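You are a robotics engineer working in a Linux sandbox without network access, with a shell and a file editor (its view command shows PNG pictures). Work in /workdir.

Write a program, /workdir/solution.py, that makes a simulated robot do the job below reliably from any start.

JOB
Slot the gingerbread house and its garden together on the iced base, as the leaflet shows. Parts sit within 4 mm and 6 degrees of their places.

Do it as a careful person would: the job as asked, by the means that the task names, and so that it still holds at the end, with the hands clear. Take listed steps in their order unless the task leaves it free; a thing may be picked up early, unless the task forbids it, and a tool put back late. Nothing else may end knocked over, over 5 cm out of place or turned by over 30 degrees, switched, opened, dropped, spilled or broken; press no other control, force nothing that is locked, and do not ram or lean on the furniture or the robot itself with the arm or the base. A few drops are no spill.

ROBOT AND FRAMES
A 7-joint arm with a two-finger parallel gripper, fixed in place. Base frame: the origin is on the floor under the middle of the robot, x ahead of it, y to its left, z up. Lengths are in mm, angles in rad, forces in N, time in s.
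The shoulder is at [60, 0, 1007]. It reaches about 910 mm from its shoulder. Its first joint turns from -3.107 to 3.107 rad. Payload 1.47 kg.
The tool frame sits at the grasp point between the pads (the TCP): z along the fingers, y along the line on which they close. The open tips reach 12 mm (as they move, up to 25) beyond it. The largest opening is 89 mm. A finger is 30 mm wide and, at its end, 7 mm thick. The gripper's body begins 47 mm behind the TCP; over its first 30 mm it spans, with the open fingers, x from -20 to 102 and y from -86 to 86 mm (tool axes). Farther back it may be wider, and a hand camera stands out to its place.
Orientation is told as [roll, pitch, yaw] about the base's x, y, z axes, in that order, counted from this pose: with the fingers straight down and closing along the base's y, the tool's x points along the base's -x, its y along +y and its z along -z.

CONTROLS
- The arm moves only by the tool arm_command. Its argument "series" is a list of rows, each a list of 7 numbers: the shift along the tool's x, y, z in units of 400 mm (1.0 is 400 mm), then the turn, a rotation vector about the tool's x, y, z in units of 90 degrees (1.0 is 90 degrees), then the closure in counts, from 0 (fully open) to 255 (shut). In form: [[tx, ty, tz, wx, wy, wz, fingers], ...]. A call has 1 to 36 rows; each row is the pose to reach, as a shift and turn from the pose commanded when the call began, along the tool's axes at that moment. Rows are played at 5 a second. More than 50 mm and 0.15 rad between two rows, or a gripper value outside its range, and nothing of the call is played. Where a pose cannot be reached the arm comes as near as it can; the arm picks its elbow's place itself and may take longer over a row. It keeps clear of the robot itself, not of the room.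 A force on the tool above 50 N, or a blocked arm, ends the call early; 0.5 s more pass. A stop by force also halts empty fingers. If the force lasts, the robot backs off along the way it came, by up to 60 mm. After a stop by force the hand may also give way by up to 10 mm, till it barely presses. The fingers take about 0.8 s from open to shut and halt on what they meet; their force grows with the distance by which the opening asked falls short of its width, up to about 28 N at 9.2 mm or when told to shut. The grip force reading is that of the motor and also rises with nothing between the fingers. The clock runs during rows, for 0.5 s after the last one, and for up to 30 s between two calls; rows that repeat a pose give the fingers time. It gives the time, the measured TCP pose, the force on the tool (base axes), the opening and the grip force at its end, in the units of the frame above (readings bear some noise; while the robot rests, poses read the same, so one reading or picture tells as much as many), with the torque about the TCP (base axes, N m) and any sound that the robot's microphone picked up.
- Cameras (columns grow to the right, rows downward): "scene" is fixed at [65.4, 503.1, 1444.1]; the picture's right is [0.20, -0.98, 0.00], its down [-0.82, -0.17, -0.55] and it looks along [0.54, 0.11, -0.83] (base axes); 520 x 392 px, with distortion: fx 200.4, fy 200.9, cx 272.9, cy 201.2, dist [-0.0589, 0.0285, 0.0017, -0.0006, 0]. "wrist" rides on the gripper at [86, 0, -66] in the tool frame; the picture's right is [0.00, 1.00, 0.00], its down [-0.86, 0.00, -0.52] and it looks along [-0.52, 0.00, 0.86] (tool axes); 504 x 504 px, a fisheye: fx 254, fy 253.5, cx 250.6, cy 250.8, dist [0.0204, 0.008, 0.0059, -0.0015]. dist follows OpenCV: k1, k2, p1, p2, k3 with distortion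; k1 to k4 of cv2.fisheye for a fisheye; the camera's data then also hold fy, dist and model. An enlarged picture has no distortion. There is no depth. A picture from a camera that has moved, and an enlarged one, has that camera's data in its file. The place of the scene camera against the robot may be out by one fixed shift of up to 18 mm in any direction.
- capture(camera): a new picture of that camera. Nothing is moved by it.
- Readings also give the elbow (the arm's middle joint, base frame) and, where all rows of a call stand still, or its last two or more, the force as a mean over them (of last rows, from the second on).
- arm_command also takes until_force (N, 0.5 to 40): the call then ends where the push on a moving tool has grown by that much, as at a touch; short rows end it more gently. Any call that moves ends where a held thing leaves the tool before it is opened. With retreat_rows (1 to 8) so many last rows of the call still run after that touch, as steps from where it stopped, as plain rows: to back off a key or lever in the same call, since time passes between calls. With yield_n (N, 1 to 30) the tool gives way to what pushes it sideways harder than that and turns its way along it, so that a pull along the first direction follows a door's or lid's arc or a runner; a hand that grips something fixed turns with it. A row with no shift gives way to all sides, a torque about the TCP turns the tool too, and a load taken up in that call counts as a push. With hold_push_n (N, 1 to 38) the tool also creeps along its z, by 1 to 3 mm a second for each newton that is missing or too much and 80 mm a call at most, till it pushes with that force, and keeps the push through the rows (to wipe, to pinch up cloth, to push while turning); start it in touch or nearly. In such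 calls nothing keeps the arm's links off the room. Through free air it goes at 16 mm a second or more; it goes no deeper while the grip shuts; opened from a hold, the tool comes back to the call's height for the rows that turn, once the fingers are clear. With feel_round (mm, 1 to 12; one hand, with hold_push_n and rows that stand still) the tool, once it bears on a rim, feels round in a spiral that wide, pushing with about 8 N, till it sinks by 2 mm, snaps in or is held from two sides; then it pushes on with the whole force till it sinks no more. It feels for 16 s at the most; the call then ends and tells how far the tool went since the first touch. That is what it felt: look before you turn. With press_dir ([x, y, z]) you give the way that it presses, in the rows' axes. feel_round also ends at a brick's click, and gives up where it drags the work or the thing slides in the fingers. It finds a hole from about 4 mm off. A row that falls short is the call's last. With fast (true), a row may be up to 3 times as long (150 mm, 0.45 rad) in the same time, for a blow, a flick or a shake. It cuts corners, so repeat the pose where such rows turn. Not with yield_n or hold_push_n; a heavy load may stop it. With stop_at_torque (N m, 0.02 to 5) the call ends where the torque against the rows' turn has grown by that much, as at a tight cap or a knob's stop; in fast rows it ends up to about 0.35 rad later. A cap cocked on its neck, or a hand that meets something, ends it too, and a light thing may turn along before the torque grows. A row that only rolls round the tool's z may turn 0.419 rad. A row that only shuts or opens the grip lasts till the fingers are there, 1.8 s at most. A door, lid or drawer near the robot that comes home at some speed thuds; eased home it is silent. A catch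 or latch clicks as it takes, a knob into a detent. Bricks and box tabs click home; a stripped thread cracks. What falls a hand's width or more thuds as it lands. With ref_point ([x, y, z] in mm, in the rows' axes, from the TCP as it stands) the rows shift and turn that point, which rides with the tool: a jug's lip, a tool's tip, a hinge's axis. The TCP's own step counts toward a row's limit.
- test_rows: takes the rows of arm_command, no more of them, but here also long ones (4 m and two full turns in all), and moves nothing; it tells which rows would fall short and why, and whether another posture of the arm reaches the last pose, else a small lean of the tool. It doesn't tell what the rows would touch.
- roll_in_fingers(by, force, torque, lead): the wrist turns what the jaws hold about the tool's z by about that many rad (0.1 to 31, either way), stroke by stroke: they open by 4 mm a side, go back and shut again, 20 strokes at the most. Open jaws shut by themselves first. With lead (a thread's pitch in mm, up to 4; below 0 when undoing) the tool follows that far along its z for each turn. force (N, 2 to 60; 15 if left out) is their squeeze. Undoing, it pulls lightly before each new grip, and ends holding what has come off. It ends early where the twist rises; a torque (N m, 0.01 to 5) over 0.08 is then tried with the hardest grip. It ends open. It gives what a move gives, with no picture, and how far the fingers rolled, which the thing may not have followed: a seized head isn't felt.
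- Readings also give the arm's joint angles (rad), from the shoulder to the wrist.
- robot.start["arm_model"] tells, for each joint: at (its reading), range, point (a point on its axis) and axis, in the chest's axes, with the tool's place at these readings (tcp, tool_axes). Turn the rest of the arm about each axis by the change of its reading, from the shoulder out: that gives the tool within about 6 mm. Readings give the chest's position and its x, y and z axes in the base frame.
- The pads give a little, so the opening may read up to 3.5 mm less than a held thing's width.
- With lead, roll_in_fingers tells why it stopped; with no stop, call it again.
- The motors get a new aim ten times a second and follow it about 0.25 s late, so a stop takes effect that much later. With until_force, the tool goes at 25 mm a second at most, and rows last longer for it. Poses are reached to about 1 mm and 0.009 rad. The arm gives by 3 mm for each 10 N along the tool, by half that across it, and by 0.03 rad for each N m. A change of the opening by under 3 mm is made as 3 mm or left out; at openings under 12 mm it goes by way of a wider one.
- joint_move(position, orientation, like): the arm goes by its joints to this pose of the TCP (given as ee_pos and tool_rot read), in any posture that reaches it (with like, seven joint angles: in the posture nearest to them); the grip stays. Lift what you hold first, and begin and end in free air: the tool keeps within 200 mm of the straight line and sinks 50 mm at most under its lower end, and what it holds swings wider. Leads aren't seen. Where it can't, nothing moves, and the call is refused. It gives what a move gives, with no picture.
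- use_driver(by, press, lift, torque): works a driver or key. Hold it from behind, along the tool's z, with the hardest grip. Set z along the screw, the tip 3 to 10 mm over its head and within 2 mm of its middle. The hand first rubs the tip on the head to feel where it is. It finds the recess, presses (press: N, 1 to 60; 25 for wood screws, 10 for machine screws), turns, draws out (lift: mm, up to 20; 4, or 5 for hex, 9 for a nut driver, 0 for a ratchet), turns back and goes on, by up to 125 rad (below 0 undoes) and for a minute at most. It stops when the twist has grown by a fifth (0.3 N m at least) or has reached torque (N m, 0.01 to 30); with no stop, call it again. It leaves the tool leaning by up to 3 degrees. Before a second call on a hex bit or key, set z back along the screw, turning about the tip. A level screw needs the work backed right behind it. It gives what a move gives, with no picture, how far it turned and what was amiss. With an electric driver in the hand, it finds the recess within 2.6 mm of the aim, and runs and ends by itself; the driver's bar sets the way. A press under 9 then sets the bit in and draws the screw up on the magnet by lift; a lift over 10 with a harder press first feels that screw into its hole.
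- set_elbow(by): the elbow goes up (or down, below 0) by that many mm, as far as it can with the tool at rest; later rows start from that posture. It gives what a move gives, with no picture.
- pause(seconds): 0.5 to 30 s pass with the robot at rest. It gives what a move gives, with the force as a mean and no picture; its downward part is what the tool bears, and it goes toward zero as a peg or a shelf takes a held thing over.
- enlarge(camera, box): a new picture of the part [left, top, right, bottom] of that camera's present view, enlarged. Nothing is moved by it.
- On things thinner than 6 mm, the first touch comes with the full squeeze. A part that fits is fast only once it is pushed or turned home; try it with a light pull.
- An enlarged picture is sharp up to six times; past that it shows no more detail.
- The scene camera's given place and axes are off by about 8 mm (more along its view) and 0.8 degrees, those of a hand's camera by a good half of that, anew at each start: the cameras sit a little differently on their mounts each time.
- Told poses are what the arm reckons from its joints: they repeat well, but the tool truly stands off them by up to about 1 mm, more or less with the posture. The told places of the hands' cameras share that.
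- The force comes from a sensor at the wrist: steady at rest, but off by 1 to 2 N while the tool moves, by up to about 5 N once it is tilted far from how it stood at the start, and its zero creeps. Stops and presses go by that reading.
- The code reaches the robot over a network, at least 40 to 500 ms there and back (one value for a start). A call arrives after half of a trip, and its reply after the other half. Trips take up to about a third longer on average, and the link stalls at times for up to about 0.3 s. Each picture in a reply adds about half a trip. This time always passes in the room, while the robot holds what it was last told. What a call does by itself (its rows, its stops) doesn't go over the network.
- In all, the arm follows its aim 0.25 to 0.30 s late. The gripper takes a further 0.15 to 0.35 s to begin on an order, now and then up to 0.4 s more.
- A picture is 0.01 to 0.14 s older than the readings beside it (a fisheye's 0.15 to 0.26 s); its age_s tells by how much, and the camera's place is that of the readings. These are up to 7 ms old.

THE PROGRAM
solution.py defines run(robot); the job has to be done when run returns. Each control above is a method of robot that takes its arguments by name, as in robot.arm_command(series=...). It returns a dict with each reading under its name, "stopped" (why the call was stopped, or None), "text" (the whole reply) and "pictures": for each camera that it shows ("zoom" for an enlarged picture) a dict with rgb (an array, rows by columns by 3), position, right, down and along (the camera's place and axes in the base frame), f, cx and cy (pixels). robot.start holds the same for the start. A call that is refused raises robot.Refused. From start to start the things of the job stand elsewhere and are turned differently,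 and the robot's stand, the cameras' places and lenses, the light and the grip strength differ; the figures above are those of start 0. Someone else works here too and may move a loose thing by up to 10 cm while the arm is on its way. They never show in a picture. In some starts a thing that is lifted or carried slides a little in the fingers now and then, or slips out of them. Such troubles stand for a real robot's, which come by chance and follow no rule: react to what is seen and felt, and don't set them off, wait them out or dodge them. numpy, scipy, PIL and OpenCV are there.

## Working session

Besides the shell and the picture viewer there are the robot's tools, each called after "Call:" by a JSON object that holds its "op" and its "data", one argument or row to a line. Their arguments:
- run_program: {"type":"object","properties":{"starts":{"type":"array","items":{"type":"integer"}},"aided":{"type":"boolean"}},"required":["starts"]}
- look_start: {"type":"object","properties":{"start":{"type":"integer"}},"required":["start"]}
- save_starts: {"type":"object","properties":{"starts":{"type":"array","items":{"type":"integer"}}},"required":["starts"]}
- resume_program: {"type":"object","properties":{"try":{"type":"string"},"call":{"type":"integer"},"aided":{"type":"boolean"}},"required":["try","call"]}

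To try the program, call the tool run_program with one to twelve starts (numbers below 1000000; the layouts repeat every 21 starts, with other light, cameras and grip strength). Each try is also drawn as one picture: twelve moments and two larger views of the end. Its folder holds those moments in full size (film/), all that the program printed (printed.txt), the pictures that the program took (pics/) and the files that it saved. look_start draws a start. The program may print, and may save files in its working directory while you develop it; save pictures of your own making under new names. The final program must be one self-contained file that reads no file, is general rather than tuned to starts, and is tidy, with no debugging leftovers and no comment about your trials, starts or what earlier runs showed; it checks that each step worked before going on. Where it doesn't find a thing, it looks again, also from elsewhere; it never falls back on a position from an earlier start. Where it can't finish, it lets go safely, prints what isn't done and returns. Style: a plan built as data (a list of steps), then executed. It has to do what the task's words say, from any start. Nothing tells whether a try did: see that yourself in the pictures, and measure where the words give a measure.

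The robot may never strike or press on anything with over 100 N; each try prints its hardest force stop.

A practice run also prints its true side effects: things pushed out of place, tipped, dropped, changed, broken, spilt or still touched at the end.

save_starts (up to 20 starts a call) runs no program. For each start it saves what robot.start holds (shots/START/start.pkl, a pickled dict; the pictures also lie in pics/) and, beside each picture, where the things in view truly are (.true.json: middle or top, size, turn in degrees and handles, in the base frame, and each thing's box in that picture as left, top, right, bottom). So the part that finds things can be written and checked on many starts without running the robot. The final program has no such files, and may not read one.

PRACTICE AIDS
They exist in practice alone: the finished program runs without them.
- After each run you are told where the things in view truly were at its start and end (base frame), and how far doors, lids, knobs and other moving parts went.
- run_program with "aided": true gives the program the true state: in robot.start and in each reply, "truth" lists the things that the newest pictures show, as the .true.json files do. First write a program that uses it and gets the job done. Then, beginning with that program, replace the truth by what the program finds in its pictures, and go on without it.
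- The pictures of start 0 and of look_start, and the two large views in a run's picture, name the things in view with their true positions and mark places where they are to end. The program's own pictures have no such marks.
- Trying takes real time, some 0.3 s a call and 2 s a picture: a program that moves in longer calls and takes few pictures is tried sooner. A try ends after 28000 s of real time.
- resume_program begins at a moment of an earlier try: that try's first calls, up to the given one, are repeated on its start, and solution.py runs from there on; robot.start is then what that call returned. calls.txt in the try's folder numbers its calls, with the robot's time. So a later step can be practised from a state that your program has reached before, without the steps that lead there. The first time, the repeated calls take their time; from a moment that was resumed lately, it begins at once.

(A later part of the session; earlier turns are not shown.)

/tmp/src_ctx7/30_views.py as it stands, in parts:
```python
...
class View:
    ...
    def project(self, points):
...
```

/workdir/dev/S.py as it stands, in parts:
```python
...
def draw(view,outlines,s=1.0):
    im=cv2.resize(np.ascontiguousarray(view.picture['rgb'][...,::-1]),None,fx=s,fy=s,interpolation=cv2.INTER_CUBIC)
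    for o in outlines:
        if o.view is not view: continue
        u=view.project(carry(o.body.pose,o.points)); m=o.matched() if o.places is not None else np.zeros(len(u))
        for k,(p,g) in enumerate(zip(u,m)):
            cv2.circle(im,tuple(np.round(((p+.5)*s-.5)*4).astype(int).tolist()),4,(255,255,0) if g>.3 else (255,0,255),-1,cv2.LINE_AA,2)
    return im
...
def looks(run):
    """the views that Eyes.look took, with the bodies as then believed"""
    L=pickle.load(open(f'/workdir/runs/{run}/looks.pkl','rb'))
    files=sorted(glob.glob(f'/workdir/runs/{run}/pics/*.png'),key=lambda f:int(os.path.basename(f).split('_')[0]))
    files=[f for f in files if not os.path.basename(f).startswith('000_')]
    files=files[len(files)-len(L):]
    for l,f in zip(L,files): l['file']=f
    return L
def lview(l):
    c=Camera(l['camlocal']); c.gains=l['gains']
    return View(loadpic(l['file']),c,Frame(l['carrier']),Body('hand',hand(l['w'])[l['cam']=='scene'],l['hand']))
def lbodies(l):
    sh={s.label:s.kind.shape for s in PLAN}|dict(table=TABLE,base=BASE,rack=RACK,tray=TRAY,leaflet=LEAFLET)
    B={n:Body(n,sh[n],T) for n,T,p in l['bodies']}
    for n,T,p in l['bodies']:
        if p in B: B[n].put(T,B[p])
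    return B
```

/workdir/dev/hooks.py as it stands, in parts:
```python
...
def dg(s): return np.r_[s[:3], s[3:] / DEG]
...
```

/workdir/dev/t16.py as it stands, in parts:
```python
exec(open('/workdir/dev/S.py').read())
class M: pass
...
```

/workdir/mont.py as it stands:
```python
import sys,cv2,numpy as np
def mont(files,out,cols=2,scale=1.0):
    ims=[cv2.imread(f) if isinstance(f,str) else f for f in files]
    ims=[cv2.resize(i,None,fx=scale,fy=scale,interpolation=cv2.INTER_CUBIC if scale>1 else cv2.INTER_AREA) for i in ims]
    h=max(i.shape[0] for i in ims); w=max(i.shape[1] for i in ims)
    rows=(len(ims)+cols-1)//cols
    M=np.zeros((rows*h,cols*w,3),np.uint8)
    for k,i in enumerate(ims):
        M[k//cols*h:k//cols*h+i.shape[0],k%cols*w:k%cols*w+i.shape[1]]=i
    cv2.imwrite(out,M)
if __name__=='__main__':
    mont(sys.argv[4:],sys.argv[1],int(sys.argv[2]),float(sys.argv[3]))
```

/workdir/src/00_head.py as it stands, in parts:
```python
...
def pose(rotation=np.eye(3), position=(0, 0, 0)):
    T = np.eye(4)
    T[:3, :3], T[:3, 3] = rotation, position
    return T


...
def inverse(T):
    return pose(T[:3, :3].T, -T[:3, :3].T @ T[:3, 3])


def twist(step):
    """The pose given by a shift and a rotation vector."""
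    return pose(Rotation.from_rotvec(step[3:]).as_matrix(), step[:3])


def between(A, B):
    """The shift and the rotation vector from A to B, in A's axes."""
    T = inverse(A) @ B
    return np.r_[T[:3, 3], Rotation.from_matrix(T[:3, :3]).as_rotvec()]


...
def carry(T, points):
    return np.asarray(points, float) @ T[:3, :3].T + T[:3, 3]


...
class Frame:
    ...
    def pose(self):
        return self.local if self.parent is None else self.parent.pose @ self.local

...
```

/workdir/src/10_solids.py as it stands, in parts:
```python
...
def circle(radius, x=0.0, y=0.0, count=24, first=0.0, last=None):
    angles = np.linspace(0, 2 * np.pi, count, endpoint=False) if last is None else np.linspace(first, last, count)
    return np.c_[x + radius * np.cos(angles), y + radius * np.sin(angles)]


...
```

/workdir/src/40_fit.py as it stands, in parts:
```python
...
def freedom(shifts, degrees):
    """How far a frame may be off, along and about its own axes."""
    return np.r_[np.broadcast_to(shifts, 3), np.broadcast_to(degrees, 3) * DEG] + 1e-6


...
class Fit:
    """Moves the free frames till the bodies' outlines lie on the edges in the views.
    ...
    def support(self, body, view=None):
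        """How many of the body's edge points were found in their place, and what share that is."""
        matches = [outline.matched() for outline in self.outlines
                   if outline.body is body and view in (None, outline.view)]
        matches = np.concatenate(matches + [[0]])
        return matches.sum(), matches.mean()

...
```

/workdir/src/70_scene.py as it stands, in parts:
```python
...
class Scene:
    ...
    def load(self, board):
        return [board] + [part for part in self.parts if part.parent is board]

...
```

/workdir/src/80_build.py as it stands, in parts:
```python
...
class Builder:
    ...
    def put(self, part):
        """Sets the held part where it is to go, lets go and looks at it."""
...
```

View /workdir/v/a.png

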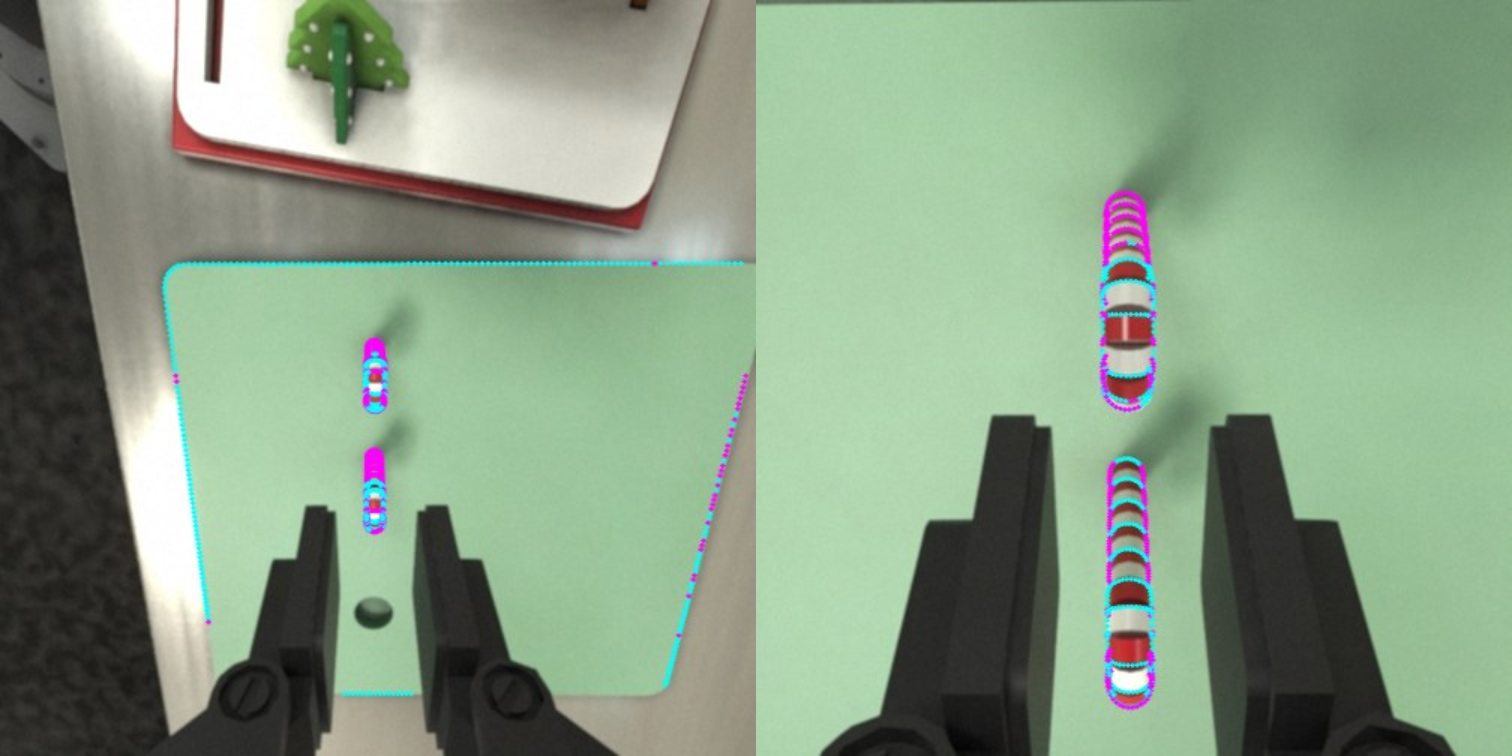

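```bash
cd /workdir && grep -hE "fit[0-9]+ .*rack " runs/026_start8/dev.log | cut -c1-200 | head -30; awk '$1>=529 && $1<730' runs/026_start8/dev.log | grep -v '^ *[0-9.]* \{8\}' | cut -c1-200 | head -120
```

```text
  47.3   fit003 0.9s rack 181/0.50 left_side_wall 204/0.99 right_side_wall 205/0.99 door 43/0.60 back_gable 154/0.94 front_gable 154/0.94 left_dark_tree_half 92/0.76 right_dark_tree_half 71/0.66 left_
  55.0   fit005 3.2s base 2596/0.81 rack 322/0.68 left_side_wall 236/0.99 right_side_wall 92/0.99 door 68/0.96 back_gable 173/0.98 front_gable 139/0.98 left_dark_tree_half 75/0.76 right_dark_tree_half
 115.0   fit020 0.8s rack 69/0.60 left_side_wall 182/0.94 right_side_wall 85/0.75 back_gable 183/0.89 front_gable 91/0.84 left_dark_tree_half 86/0.66 right_dark_tree_half 17/0.75 left_light_tree_half 
 118.4   fit021 0.5s rack 36/0.75 left_side_wall 230/0.95 right_side_wall 67/0.88 back_gable 146/0.89 front_gable 52/0.80 left_dark_tree_half 23/0.57 left_light_tree_half 111/0.80 right_light_tree_hal
 161.2   fit026 0.7s rack 62/0.53 right_side_wall 281/0.96 back_gable 96/0.84 front_gable 175/0.92 left_dark_tree_half 59/0.45 right_dark_tree_half 54/0.43 left_light_tree_half 106/0.82 right_light_tr
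 163.4   fit027 0.5s rack 30/0.54 right_side_wall 263/0.97 back_gable 49/0.79 front_gable 156/0.88 left_dark_tree_half 75/0.59 right_dark_tree_half 47/0.37 left_light_tree_half 58/0.81 right_fence 28/
 204.8   fit032 0.5s rack 66/0.61 door 53/0.80 left_dark_tree_half 116/0.78 right_dark_tree_half 20/0.67 left_light_tree_half 128/0.81 right_light_tree_half 110/0.79 left_fence 66/0.99 right_fence 96/
 206.8   fit033 0.2s rack 21/0.50 door 73/0.84 left_fence 27/0.79 right_fence 23/0.66
 267.8   fit042 0.7s rack 108/0.53 back_gable 207/0.98 front_gable 136/0.94 left_dark_tree_half 64/0.49 right_dark_tree_half 41/0.33 left_light_tree_half 110/0.78 right_light_tree_half 130/0.87 left_f
 270.0   fit043 0.5s rack 113/0.84 back_gable 214/0.94 front_gable 128/0.96 left_dark_tree_half 75/0.58 right_dark_tree_half 32/0.60 left_light_tree_half 96/0.69 right_light_tree_half 50/0.55 right_fe
 328.4   fit048 0.2s rack 36/0.62 front_gable 85/0.93
 330.2   fit049 0.3s rack 66/0.55 front_gable 224/0.97 left_dark_tree_half 26/0.49 right_dark_tree_half 80/0.62
 955.1   fit130 0.5s rack 183/0.96 left_dark_tree_half 150/0.93 right_dark_tree_half 189/0.89 left_light_tree_half 138/0.95 right_light_tree_half 101/0.93 left_fence 53/0.98 right_fence 92/0.90
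 957.2   fit131 0.3s rack 18/0.95 left_dark_tree_half 120/0.83 right_dark_tree_half 46/0.88 left_light_tree_half 102/0.94 right_light_tree_half 38/0.95 left_fence 17/0.94 right_fence 97/0.95
 996.4   fit136 0.4s rack 267/0.96 right_dark_tree_half 112/0.89 left_light_tree_half 165/0.91 right_light_tree_half 91/0.93 right_fence 58/0.58
 999.5   fit137 0.3s rack 84/0.94 right_dark_tree_half 120/0.83 left_light_tree_half 132/0.93 right_fence 69/0.83
1050.7   fit142 0.3s rack 154/0.83 left_light_tree_half 124/0.97 right_light_tree_half 136/0.96 left_fence 96/0.90 right_fence 68/0.99
1052.6   fit143 0.2s rack 30/0.44 left_light_tree_half 126/0.98 right_light_tree_half 90/0.96 left_fence 75/0.87 right_fence 25/0.82
1202.1   fit171 0.3s rack 252/0.90 right_light_tree_half 117/0.91 left_fence 72/0.71
1204.0   fit172 0.2s rack 134/0.96 right_light_tree_half 125/0.97 left_fence 84/0.84
 529.1   fit081 1.2s base 1012/0.88 left_side_wall 10/0.91 right_side_wall 89/0.73 back_gable 59/0.83 front_gable 98/0.91 snowman 235/0.87 left_roof_panel 382/0.76
 529.1   examined True [-0.2  0.2 -0.5  0.2  0.   0.2] TRUE [0.4 0.4 0.9] yaw 0.2 tilt 40
 529.1 DONE left roof panel [-0.16  0.24 -0.49  0.21  0.02  0.24]
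 529.1 MOVE right roof panel
 529.1   grip (array([-3., -1., 38.]), array([-0.8, -0.2, -0.5]), 'lean 30 13 cost 11.9', 'w', np.float64(18.0), 'to', array([36., 40., 70.])) 0.1s
 531.4   route [0. 0. 0.] [ 0. -0.  0.] 0.2s
 536.4   fit082 0.3s tray 138/0.94 right_roof_panel 278/0.70
 536.4   measured True TRUE [-0.6  0.3  0.5] yaw 0.1 tilt 0
 538.4   fit083 0.2s tray 110/0.94 right_roof_panel 298/0.78
 538.4   measured True TRUE [-1.   0.5  0.5] yaw -0.1 tilt 0
 541.9   guarded True None [0.6, -0.6, -0.3]
 544.2   closed 16.8 F 9.1 joints [-0.01  1.05  0.07  1.09 -0.57  0.62 -2.2 ]
 545.0   STOP stopped in row 2: the held thing left the tool; the commanded pose is  [0.7, -0.5, -0.7] w 15.9
 545.0 TROUBLE the right roof panel didn't come up
 545.0   route [ 0.  0. 70.] [-0.  0.  0.] 0.3s
 549.7   fit084 0.8s base 637/0.98 right_side_wall 34/0.94 front_gable 23/0.75 snowman 134/0.79 left_roof_panel 212/0.77
 549.7   route [0. 0. 0.] [0. 0. 0.] 0.2s
 552.7   fit085 1.3s base 817/0.69 right_roof_panel 220/0.48 right_side_wall 98/0.97 door 16/0.78 back_gable 60/0.85 front_gable 59/0.69 left_roof_panel 435/0.85
 552.7   fit086 0.6s base 217/0.88 right_roof_panel 96/0.36 right_side_wall 0/0.00 door 17/0.78 back_gable 25/0.96 front_gable 20/0.80 left_roof_panel 202/0.78
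 552.7   held [-0.53  0.62 28.76 -0.9   1.84 -2.38] IH [-0.1 -0.  -0.  -1.7  1.9 -1.4] w 15.9 TRUE [-0.6 -0.5 -0.2] yaw 2.9 tilt 40
 557.6   guarded True [ 0.08  0.08 16.19 -0.05  0.19  0.03] [0.2, 0.4, -0.2]
 557.6   fit087 0.5s base 150/0.72 right_roof_panel 90/0.35 right_side_wall 0/0.00 door 12/0.73 back_gable 15/0.94 front_gable 12/0.72 left_roof_panel 197/0.75
 557.6   held [-0.04 -0.04 16.06 -0.12  0.34 -0.06] IH [-0.1  0.1 -0.  -1.7  2.  -1.4] w 15.9 TRUE [-0.9  0.   0.3] yaw 2.8 tilt 39
 559.9   settle [ 0.1   0.62 15.16  0.04 -0.13  0.13]
 565.9   PROBE [0. 0.] at [-0.24  0.57  9.26  0.04 -0.13  0.13] F [-0.22  0.01  2.04] end 0.0
 567.7   fit088 0.6s base 149/0.73 right_roof_panel 90/0.36 right_side_wall 0/0.00 door 12/0.71 back_gable 15/0.94 front_gable 14/0.84 left_roof_panel 198/0.77
 567.7   held [ 0.44  0.07 14.98 -0.78  0.81  0.11] IH [-0.   0.1 -0.  -2.2  3.1 -1.1] w 15.9 TRUE [-1.2 -0.2 -0.9] yaw 2.6 tilt 39
 570.1   settle [-0.3  -0.62 15.29  0.3   0.    0.05]
 571.7   settle [-0.19 -0.35 15.75 -0.02 -0.04  0.17]
 576.5   PROBE [-0.1 -0.6] at [-0.11 -1.47 10.   -0.09 -0.18  0.13] F [-0.07 -0.01  1.64] end -0.0
 578.1   fit089 1.3s base 735/0.67 right_roof_panel 205/0.45 right_side_wall 94/0.91 door 11/0.69 back_gable 35/0.90 front_gable 32/0.62 left_roof_panel 433/0.86
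 578.1   fit090 0.6s base 169/0.75 right_roof_panel 165/0.65 right_side_wall 0/0.00 door 11/0.69 back_gable 15/0.94 front_gable 14/0.68 left_roof_panel 196/0.78
 578.1   held [ 7.43  2.12 11.6   0.35 -0.97  3.55] IH [ 3.1  0.3 -7.7  0.1  2.3  1.6] w 15.9 TRUE [-8.4 -1.8  3.7] yaw -2.0 tilt 39
 582.1   settle [ 0.41 -0.54 15.29  0.13  0.   -0.06]
 591.0   STOP stopped in row 6: the force on the tool changed by as much as was aske [0.5, -0.4, 0.7] w 15.9
 591.0   guarded False [ 0.01  0.26  5.95  0.13  0.   -0.06] [0.5, -0.4, 0.7]
 591.0   PROBE [ 0.3 -0.3] at [ 0.01  0.26  5.95  0.13  0.   -0.06] F [-0.06 -0.27  1.12] end -0.0
 593.0   fit091 0.6s base 116/0.64 right_roof_panel 165/0.65 right_side_wall 0/0.00 door 10/0.71 back_gable 14/0.90 front_gable 11/0.63 left_roof_panel 220/0.82
 593.0   held [ 0.93 -1.43 14.6  -0.34 -0.64  0.1 ] IH [ 3.3  0.2 -7.7  0.2  1.9  1.5] w 15.9 TRUE [-7.6 -2.3  3.5] yaw -1.6 tilt 39
 595.4   settle [-0.19 -0.69 15.76 -0.04 -0.03  0.  ]
 604.4   STOP stopped in row 6: the force on the tool changed by as much as was aske [0.3, -0.3, 0.7] w 15.9
 604.4   guarded False [-1.15 -0.41  5.33 -0.1   0.37 -0.05] [0.3, -0.3, 0.7]
 604.4   PROBE [-0.9 -0.6] at [-1.15 -0.41  5.33 -0.1   0.37 -0.05] F [-0.24 -0.08  0.97] end 0.0
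 606.6   fit092 1.2s base 682/0.63 right_roof_panel 222/0.48 right_side_wall 91/0.93 door 10/0.71 back_gable 38/0.89 front_gable 35/0.65 left_roof_panel 458/0.89
 606.6   fit093 0.5s base 114/0.63 right_roof_panel 166/0.66 right_side_wall 0/0.00 door 10/0.71 back_gable 14/0.88 front_gable 9/0.60 left_roof_panel 223/0.84
 606.6   held [-0.55 -0.96 15.27  0.46 -0.85  0.07] IH [ 3.5  0.1 -7.7  0.4  1.1  1.4] w 15.9 TRUE [-8.6 -2.5  3.7] yaw -1.5 tilt 39
 610.2   settle [ 1.31  1.12 15.58  0.16 -0.   -0.29]
 611.8   settle [ 1.07  1.41 15.54  0.12  0.03  0.02]
 620.9   STOP stopped in row 7: the force on the tool changed by as much as was aske [0.5, -0.5, 0.7] w 15.9
 620.9   guarded False [1.14 1.76 5.28 0.12 0.03 0.02] [0.5, -0.5, 0.7]
 620.9   PROBE [1.1 1.4] at [1.14 1.76 5.28 0.12 0.03 0.02] F [-0.04  0.09  1.14] end -0.0
 623.1   fit094 0.5s base 117/0.61 right_roof_panel 172/0.68 right_side_wall 0/0.00 door 10/0.71 back_gable 16/0.94 front_gable 10/0.56 left_roof_panel 219/0.83
 623.1   held [ 1.7   1.1  15.36  0.03 -0.38 -0.21] IH [ 3.6  0.  -7.7  0.6  0.8  1.2] w 15.9 TRUE [-8.6 -2.3  4.1] yaw -2.2 tilt 40
 625.4   settle [ 2.15 -0.65 15.36 -0.41  0.    0.1 ]
 627.0   settle [ 2.24 -0.26 15.57 -0.11  0.01 -0.25]
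 636.2   STOP stopped in row 7: the force on the tool changed by as much as was aske [0.5, -0.2, 1.2] w 15.9
 636.2   guarded False [1.91 0.1  4.93 0.22 0.15 0.02] [0.5, -0.2, 1.2]
 636.2   PROBE [ 2.3 -0.1] at [1.91 0.1  4.93 0.22 0.15 0.02] F [-0.39 -0.01  1.24] end 0.0
 638.4   fit095 1.4s base 683/0.65 right_roof_panel 228/0.50 right_side_wall 91/0.93 door 11/0.73 back_gable 42/0.93 front_gable 41/0.74 left_roof_panel 452/0.88
 638.4   fit096 0.6s base 125/0.66 right_roof_panel 177/0.70 right_side_wall 0/0.00 door 11/0.73 back_gable 17/0.94 front_gable 12/0.67 left_roof_panel 214/0.81
 638.4   held [ 3.35 -0.17 15.61  0.22 -0.93 -0.04] IH [ 3.7 -0.1 -7.7  0.7  0.3  1.1] w 15.9 TRUE [-8.2 -2.3  4. ] yaw -1.3 tilt 39
 642.2   settle [-2.58  1.18 15.62 -0.12  0.09  0.12]
 651.3   STOP stopped in row 7: the force on the tool changed by as much as was aske [0.0, -0.1, 0.7] w 15.9
 651.3   guarded False [-2.47  1.79  5.    0.01  0.04  0.07] [0.0, -0.1, 0.7]
 651.3   PROBE [-2.2  1.2] at [-2.47  1.79  5.    0.01  0.04  0.07] F [-0.47 -0.42  0.65] end 0.0
 653.5   fit097 0.7s base 132/0.67 right_roof_panel 176/0.70 right_side_wall 0/0.00 door 10/0.71 back_gable 13/0.87 front_gable 7/0.56 left_roof_panel 222/0.82
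 653.5   held [-1.71  0.44 15.69  0.52 -0.95  0.02] IH [ 4.  -0.2 -7.7  0.8 -0.6  1. ] w 15.9 TRUE [-9.  -1.9  4.1] yaw -1.5 tilt 39
 655.9   settle [-1.59 -1.36 15.37  0.17 -0.04 -0.22]
 665.4   STOP stopped in row 8: the force on the tool changed by as much as was aske [0.8, -0.5, 0.7] w 15.9
 665.4   guarded False [-1.84 -1.69  4.46 -0.16 -0.04  0.17] [0.8, -0.5, 0.7]
 665.4   PROBE [-2.2 -1.5] at [-1.84 -1.69  4.46 -0.16 -0.04  0.17] F [0.28 0.15 1.41] end -0.0
 667.6   fit098 1.3s base 860/0.68 right_roof_panel 212/0.46 right_side_wall 93/0.94 door 11/0.73 back_gable 36/0.90 front_gable 33/0.72 left_roof_panel 441/0.85
 667.6   fit099 0.6s base 304/0.82 right_roof_panel 174/0.68 right_side_wall 0/0.00 door 11/0.73 back_gable 12/0.86 front_gable 6/0.46 left_roof_panel 206/0.76
 667.6   held [-2.28 -1.59 15.56  0.85 -0.84 -0.16] IH [ 4.  -0.3 -7.7  1.3 -1.6  0.8] w 15.9 TRUE [-8.9 -2.4  3.8] yaw -1.3 tilt 39
 671.4   settle [ 1.81 -0.41 15.67  0.2  -0.01 -0.11]
 680.8   STOP stopped in row 8: the force on the tool changed by as much as was aske [0.5, -0.4, 1.3] w 15.9
 680.8   guarded False [ 2.08 -1.15  4.51 -0.05 -0.04 -0.06] [0.5, -0.4, 1.3]
 680.8   PROBE [ 2.2 -1.1] at [ 2.08 -1.15  4.51 -0.05 -0.04 -0.06] F [-0.53 -0.19  1.78] end -0.0
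 683.0   fit100 0.6s base 156/0.72 right_roof_panel 174/0.66 right_side_wall 0/0.00 door 13/0.76 back_gable 15/0.94 front_gable 7/0.49 left_roof_panel 222/0.79
 683.0   held [ 2.59 -1.09 14.75  0.78 -0.68  0.08] IH [ 4.1 -0.4 -7.7  1.9 -2.4  0.5] w 15.9 TRUE [-9.1 -1.5  4.3] yaw -1.5 tilt 39
 685.4   settle [-3.14  0.49 16.1   0.08  0.02  0.04]
 694.7   STOP stopped in row 8: the force on the tool changed by as much as was aske [0.5, -0.3, 0.8] w 15.9
 694.7   guarded False [-3.01  0.29  3.77  0.15 -0.08  0.08] [0.5, -0.3, 0.8]
 694.7   PROBE [-2.9  0.1] at [-3.01  0.29  3.77  0.15 -0.08  0.08] F [-0.33 -0.07  1.29] end 0.0
 697.9   route [0. 0. 0.] [0. 0. 0.] 0.1s
 700.2   fit101 1.3s base 901/0.85 right_side_wall 43/0.93 door 3/0.54 back_gable 17/0.94 front_gable 9/0.37 snowman 106/0.67 left_roof_panel 337/0.81 right_roof_panel 218/0.45
 700.2   examined True [ 2.8  0.2  4.6  3.7  8.4 -7.9] TRUE [ 1.2 -1.3  1.3] yaw -1.1 tilt 48
 700.2   route [0. 0. 0.] [0. 0. 0.] 0.1s
 705.2   route [0. 0. 0.] [ 0.  0. 35.] 0.1s
 710.1   fit102 1.3s base 513/0.76 left_side_wall 35/0.67 right_side_wall 72/0.75 back_gable 26/0.65 front_gable 23/0.55 snowman 103/0.70 left_roof_panel 135/0.65 right_roof_panel 247/0.62
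 710.1   examined True [ 4.2 -1.   4.7  4.6 11.2 -4.8] TRUE [-0.1 -0.5  1.8] yaw -5.6 tilt 48
 710.1   grip (array([ 0.,  5., 33.]), array([ 0., -1.,  0.]), 'lean 51 40 cost 10.4', 'w', np.float64(18.0), 'to', array([36., 40., 70.])) 0.1s
 712.4   route [ 0.  0. 35.] [0. 0. 0.] 0.2s
 718.4   fit103 0.9s base 542/0.92 right_side_wall 3/0.43 back_gable 12/0.71 front_gable 4/0.41 left_roof_panel 118/0.85 right_roof_panel 117/0.57
 718.4   measured True TRUE [-0.6 -1.1  1.2] yaw -5.7 tilt 48
 720.9   fit104 0.7s base 353/0.92 left_side_wall 1/0.03 right_side_wall 5/0.62 back_gable 4/0.50 front_gable 3/0.23 left_roof_panel 110/0.91 right_roof_panel 100/0.47
 720.9   measured True TRUE [-0.9 -1.7  1. ] yaw -1.4 tilt 48
 725.1   guarded True None [0.5, 0.7, 1.6]
 726.7   closed 17.7 F 3.6 joints [-0.05  0.83  0.09  1.32  0.68  1.54  2.46]
```

```bash
cd /workdir && python3 - <<'EOF'
import cv2,numpy as np
r=lambda n:cv2.imread(f'runs/026_start8/fit{n:03d}.jpg')
cv2.imwrite('v/a.png',np.vstack([np.hstack([r(85),r(86)]),np.hstack([r(89),r(90)])]))
EOF
```

```text
(no output)
```

View /workdir/v/a.png

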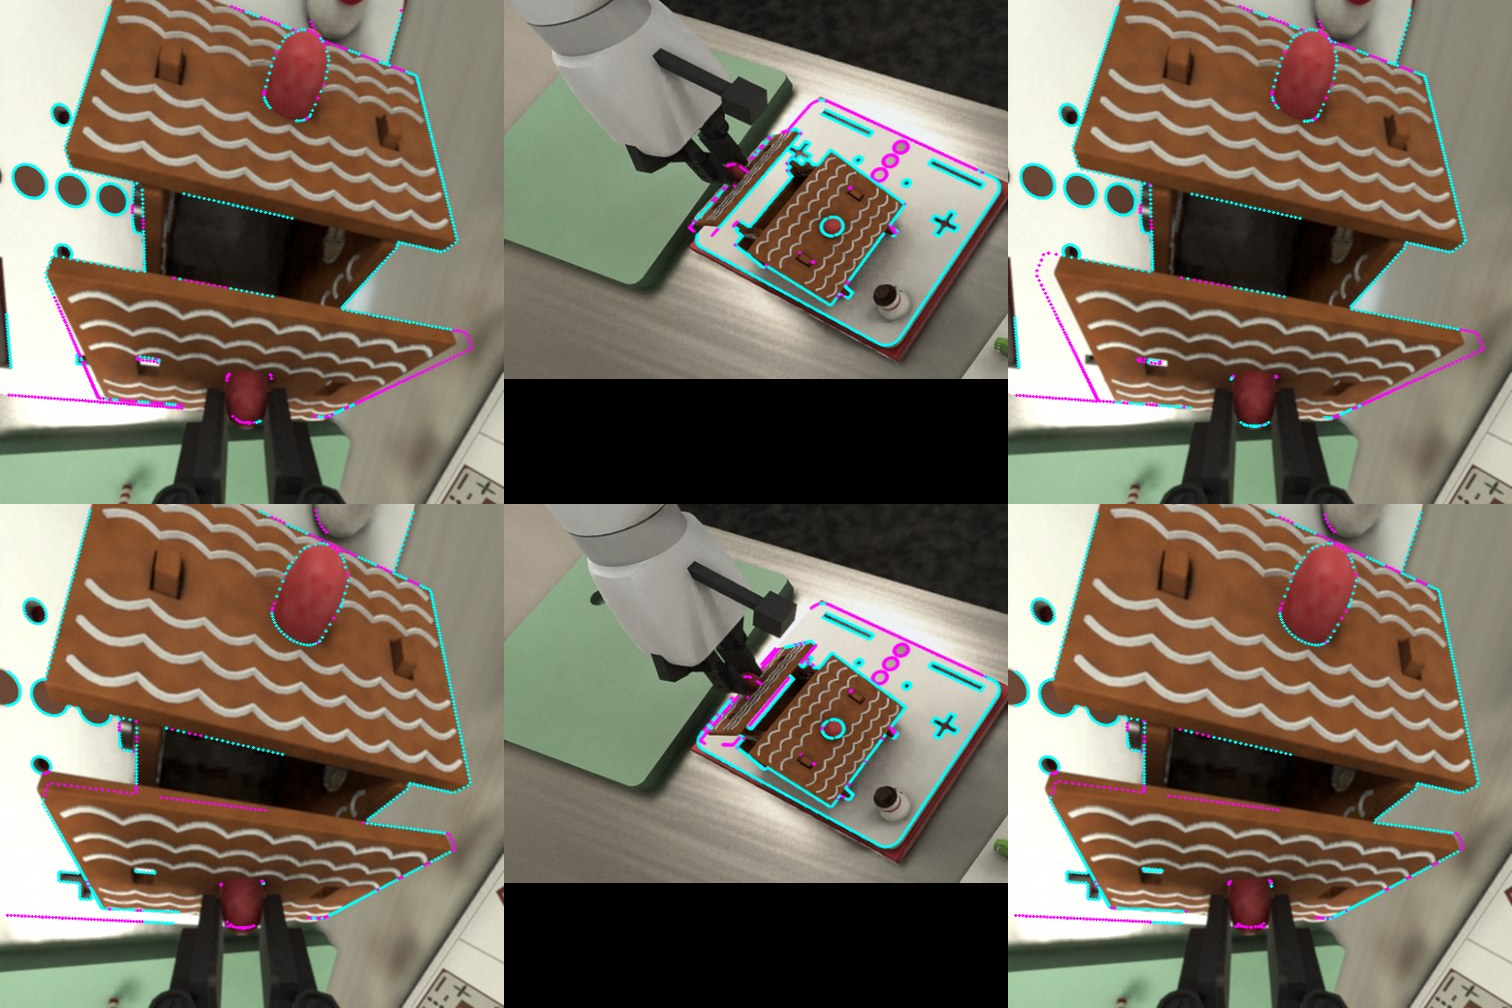

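```bash
cd /workdir && cat > dev/t18.py <<'EOF'
exec(open('/workdir/dev/S.py').read())
L=[l for l in looks('026_start8') if l['fit'] in (85,)]
for l in L: print(l['file'],l['cam'],l['t'],l['w'])
l=L[0]; print(json.load(open(l['file'][:-4]+'.json')).keys()); print(glob.glob(l['file'][:-4]+'*'))
vs=[lview(l) for l in L]; B=lbodies(L[0]); p=B['right roof panel']; T0=p.pose
Fit(vs,[B['base'],B['left roof panel']],{B['base']:freedom(3,1)},list(B.values()),4)
rng=np.random.default_rng(0); res=[]
for k in range(25):
    p.put(T0@twist(rng.normal(size=6)*freedom(3,3)*(k>0)))
    f=Fit(vs,[p],{p:freedom(5,5)},list(B.values()),5,{p:T0})
    res.append((f.support(p),f.support(p,vs[0]),dg(between(T0,p.pose)) if 0 else between(T0,p.pose)*[1,1,1,57.3,57.3,57.3],[draw(v,f.outlines,1.5) for v in vs]))
res.sort(key=lambda r:-r[0][0])
for r in res[:10]: print(np.round(r[0],2),np.round(r[1],2),r[2])
a,b=res[0][3]; cv2.imwrite('v/a.png',np.hstack([a,cv2.resize(b,None,fx=a.shape[0]/b.shape[0],fy=a.shape[0]/b.shape[0])]))
EOF
python3 dev/t18.py
```

```text
/workdir/runs/026_start8/pics/330_zoom.png wrist 552.7 16
/workdir/runs/026_start8/pics/331_zoom.png scene 552.7 16
dict_keys(['position', 'right', 'down', 'along', 'f', 'cx', 'cy', 'age_s'])
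['/workdir/runs/026_start8/pics/330_zoom.json', '/workdir/runs/026_start8/pics/330_zoom.png']
[302.54   0.68] [164.05   0.6 ] [ 1.29  2.7  -3.36 -0.02  3.66 -1.01]
[301.36   0.67] [163.82   0.6 ] [ 1.27  2.7  -3.36 -0.03  3.67 -1.01]
[252.23   0.53] [121.95   0.45] [ 1.41  2.88 -2.84  0.41  3.02 -0.53]
[237.95   0.49] [140.51   0.52] [ 0.57  3.7  -0.67  1.39  1.28  0.61]
[237.57   0.48] [118.24   0.44] [ 1.11  3.17 -1.96  0.84  2.22 -0.02]
[236.83   0.49] [144.24   0.55] [ 0.48  3.8  -0.31  1.61  0.93  0.84]
[236.62   0.48] [139.23   0.52] [ 0.58  3.68 -0.71  1.39  1.31  0.59]
[231.6    0.51] [108.88   0.41] [ 1.85  2.75 -2.07 -0.32  1.64 -1.42]
[231.29   0.51] [107.57   0.4 ] [ 1.89  2.67 -2.12 -0.37  1.68 -1.49]
[231.12   0.53] [108.94   0.41] [ 1.86  2.63 -2.15 -0.37  1.73 -1.49]
```

View /workdir/v/a.png

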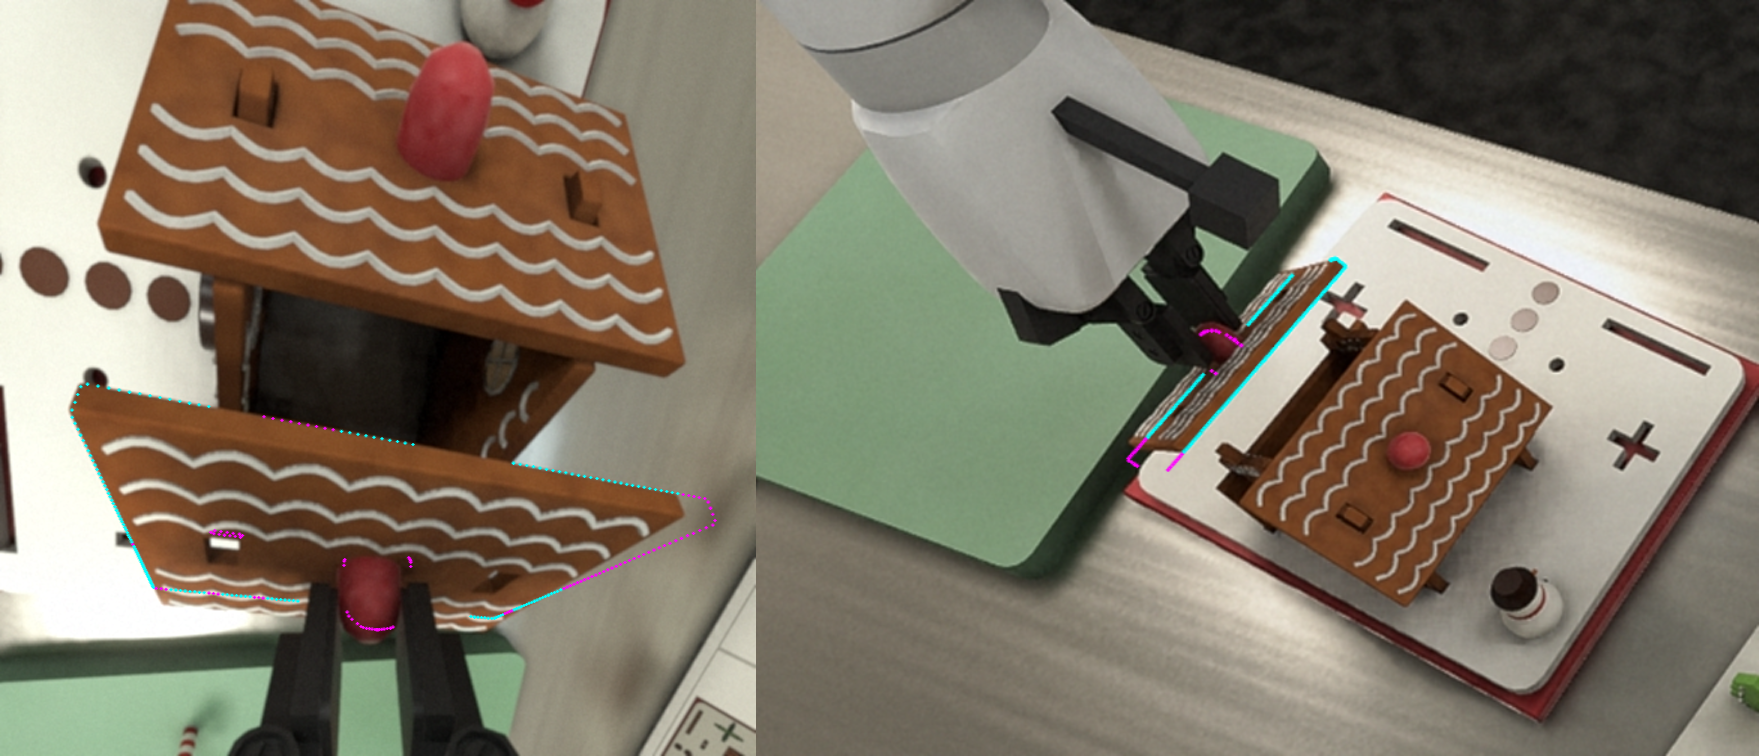

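```bash
cd /workdir && cat > dev/t18.py <<'EOF'
exec(open('/workdir/dev/S.py').read())
L=[l for l in looks('026_start8') if l['fit'] in (85,)]
vs=[lview(l) for l in L]; B=lbodies(L[0]); p=B['right roof panel']; T0=p.pose
Fit(vs,[B['base'],B['left roof panel']],{B['base']:freedom(3,1)},list(B.values()),4)
def wire(v,bodies,s=1.5):
    im=cv2.resize(np.ascontiguousarray(v.picture['rgb'][...,::-1]),None,fx=s,fy=s,interpolation=cv2.INTER_CUBIC)
    for b in bodies:
        for q in v.project(carry(b.pose,b.shape.solids[0].edges.points)): cv2.circle(im,tuple(np.round(((q+.5)*s-.5)*4).astype(int).tolist()),3,(255,255,0),-1,cv2.LINE_AA,2)
    return im
a,b=[wire(v,[p,B['left roof panel']]) for v in vs]
cv2.imwrite('v/a.png',np.hstack([a,cv2.resize(b,None,fx=a.shape[0]/b.shape[0],fy=a.shape[0]/b.shape[0])]))
print(carry(inverse(p.pose),vs[0].pose[:3,3]),carry(inverse(B['left roof panel'].pose),vs[0].pose[:3,3]))
EOF
python3 dev/t18.py
```

```text
[-103.21  -29.52   51.98] [117.51 -29.57  70.08]
```

View /workdir/v/a.png

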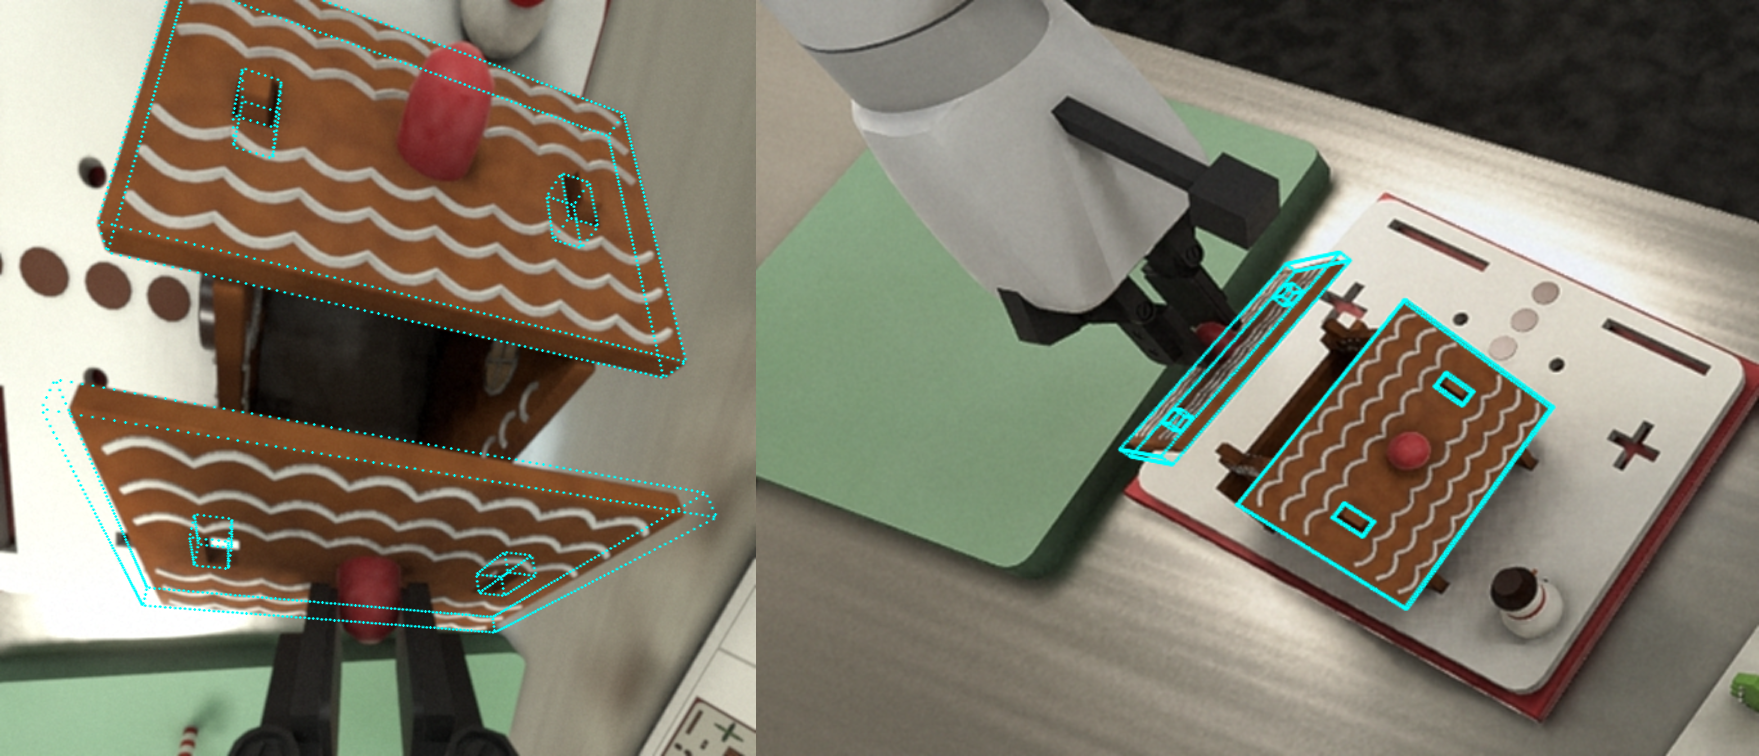

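```bash
cd /workdir && for r in runs/02*; do awk -v r=$r '/MOVE/{m=$3" "$4" "$5} / grip /{g=$0} /closed/{ if (m ~ /roof|chim/) {sub(/.*grip /,"",g); gsub(/array/,"",g); print r, m, $3, $5, substr(g,1,70)} }' $r/dev.log; done; for r in runs/026*; do awk -v r=$r '/MOVE/{m=$3" "$4" "$5} /closed/{ if (m !~ /roof|chim/) print r, m, $3, $5 }' $r/dev.log; done; grep -n "545.0\|544.2\|541.9" runs/026_start8/calls.txt
```

```text
runs/020_start0 left roof panel 17.6 3.6 (([ 0., -5., 33.]), ([0., 1., 0.]), 'lean 0 39 cost 7.7') 0.3s
runs/020_start0 right roof panel 17.6 3.2 (([ 0., -5., 33.]), ([0., 1., 0.]), 'lean 0 39 cost 8.0') 0.1s
runs/020_start0 right roof panel 17.6 2.8 (([ 0., -5., 33.]), ([0., 1., 0.]), 'lean 42 39 cost 9.4') 0.1s
runs/020_start0 right roof panel 17.6 2.9 (([ 0., -5., 33.]), ([0., 1., 0.]), 'lean 42 39 cost 9.4') 0.1s
runs/020_start0 right roof panel 17.6 2.2 (([ 0., -5., 33.]), ([0., 1., 0.]), 'lean 42 39 cost 9.4') 0.1s
runs/020_start0 right roof panel 17.6 2.5 (([ 0., -5., 33.]), ([0., 1., 0.]), 'lean 42 39 cost 9.4') 0.1s
runs/020_start0 chimney   30.5 4.6 (([ 0.,  0., 34.]), ([0., 1., 0.]), 'lean 0 0 cost 0.2') 0.5s
runs/020_start4 left roof panel 17.6 3.4 (([ 0., -5., 33.]), ([0., 1., 0.]), 'lean 0 39 cost 7.7') 0.2s
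runs/020_start4 right roof panel 17.6 2.6 (([ 0., -5., 33.]), ([0., 1., 0.]), 'lean 0 39 cost 7.7') 0.1s
runs/020_start4 chimney   30.5 4.4 (([ 0.,  0., 34.]), ([0., 1., 0.]), 'lean 0 0 cost 0.4') 0.5s
runs/020_start8 left roof panel 17.7 3.2 (([ 0., -5., 33.]), ([0., 1., 0.]), 'lean 0 39 cost 8.0') 0.3s
runs/020_start8 right roof panel 17.1 3.0 (([ 0., -3., 38.]), ([ 0. , -0.9, -0.5]), 'lean 30 47 cost 12.2') 0.0s
runs/020_start8 chimney   30.4 5.0 (([ 0.,  0., 34.]), ([0., 1., 0.]), 'lean 0 0 cost 0.2') 0.5s
runs/020_start8 chimney   30.4 5.5 (([ 0.,  0., 34.]), ([0., 1., 0.]), 'lean 5 0 cost 0.2') 0.1s
runs/020_start8 chimney   30.4 6.0 (([ 0.,  0., 34.]), ([0., 1., 0.]), 'lean 5 0 cost 0.2') 0.1s
runs/020_start8 chimney   30.4 5.3 (([ 0.,  0., 34.]), ([0., 1., 0.]), 'lean 4 0 cost 0.2') 0.1s
runs/020_start8 chimney   30.4 5.8 (([ 0.,  0., 34.]), ([0., 1., 0.]), 'lean 4 0 cost 0.2') 0.1s
runs/020_start8 chimney   30.4 5.8 (([ 0.,  0., 34.]), ([0., 1., 0.]), 'lean 4 0 cost 0.2') 0.1s
runs/025_start0 left roof panel 17.6 3.6 (([ 0., -5., 33.]), ([0., 1., 0.]), 'lean 0 40 cost 7.8') 0.3s
runs/025_start0 right roof panel 17.6 2.8 (([ 0., -5., 33.]), ([0., 1., 0.]), 'lean 0 40 cost 8.1') 0.1s
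runs/025_start0 chimney   30.5 4.6 (([ 0.,  0., 34.]), ([0., 1., 0.]), 'lean 0 0 cost 0.3') 0.5s
runs/025_start0 chimney   30.5 5.1 (([ 0.,  0., 34.]), ([0., 1., 0.]), 'lean 1 0 cost 0.3') 0.1s
runs/025_start8 left roof panel 17.7 9.7 (([ 0., -5., 33.]), ([0., 1., 0.]), 'lean 0 40 cost 8.1') 0.3s
runs/025_start8 right roof panel 17.7 6.9 (([ 0., -3., 38.]), ([ 0. , -0.9, -0.5]), 'lean 30 48 cost 12.3') 0.0s
runs/025_start8 chimney   30.4 6.1 (([ 0.,  0., 34.]), ([0., 1., 0.]), 'lean 0 0 cost 0.3') 0.5s
runs/026_start4 left roof panel 17.6 4.6 (([ 0., -5., 33.]), ([0., 1., 0.]), 'lean 0 40 cost 7.8', 'w', np.floa
runs/026_start4 right roof panel 17.6 3.4 (([ 0., -5., 33.]), ([0., 1., 0.]), 'lean 0 40 cost 7.8', 'w', np.floa
runs/026_start4 chimney   30.5 3.9 (([ 0.,  0., 34.]), ([0., 1., 0.]), 'lean 0 0 cost 0.5', 'w', np.float
runs/026_start8 left roof panel 17.7 2.5 (([ 0., -5., 33.]), ([0., 1., 0.]), 'lean 0 40 cost 8.2', 'w', np.floa
runs/026_start8 left roof panel 17.7 3.1 None 0.0s
runs/026_start8 right roof panel 16.8 9.1 (([-3., -1., 38.]), ([-0.8, -0.2, -0.5]), 'lean 30 13 cost 11.9', 'w',
runs/026_start8 right roof panel 17.7 3.6 (([ 0.,  5., 33.]), ([ 0., -1.,  0.]), 'lean 51 40 cost 10.4', 'w', np
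runs/026_start8 chimney   30.4 4.7 (([ 0.,  0., 34.]), ([0., 1., 0.]), 'lean 0 0 cost 0.3', 'w', np.float
runs/026_start4  5.3 25.8
runs/026_start4 left side wall 5.3 27.0
runs/026_start4 right side wall 5.6 27.0
runs/026_start4 door   5.9 26.8
runs/026_start4 back gable  5.3 26.0
runs/026_start4 front gable  5.3 26.9
runs/026_start4 snowman   22.7 27.3
runs/026_start4 snowman   21.6 21.3
runs/026_start4 left dark tree 5.3 27.1
runs/026_start4 left dark tree 5.3 26.8
runs/026_start4 right dark tree 5.3 27.0
runs/026_start4 left light tree 5.3 26.6
runs/026_start4 right light tree 5.6 26.4
runs/026_start8 left side wall 5.2 26.4
runs/026_start8 right side wall 5.2 26.3
runs/026_start8 door   6.1 26.7
runs/026_start8 back gable  5.5 27.1
runs/026_start8 front gable  5.5 27.0
runs/026_start8 snowman   21.2 22.7
runs/026_start8 left dark tree 5.2 26.6
runs/026_start8 right dark tree 4.9 27.2
runs/026_start8 left light tree 5.2 26.3
runs/026_start8 right light tree 5.2 26.6
283:283 541.9 s arm_command
284:284 544.2 s arm_command
285:285 545.0 s arm_command
541:541 913.8 s set_elbow
```

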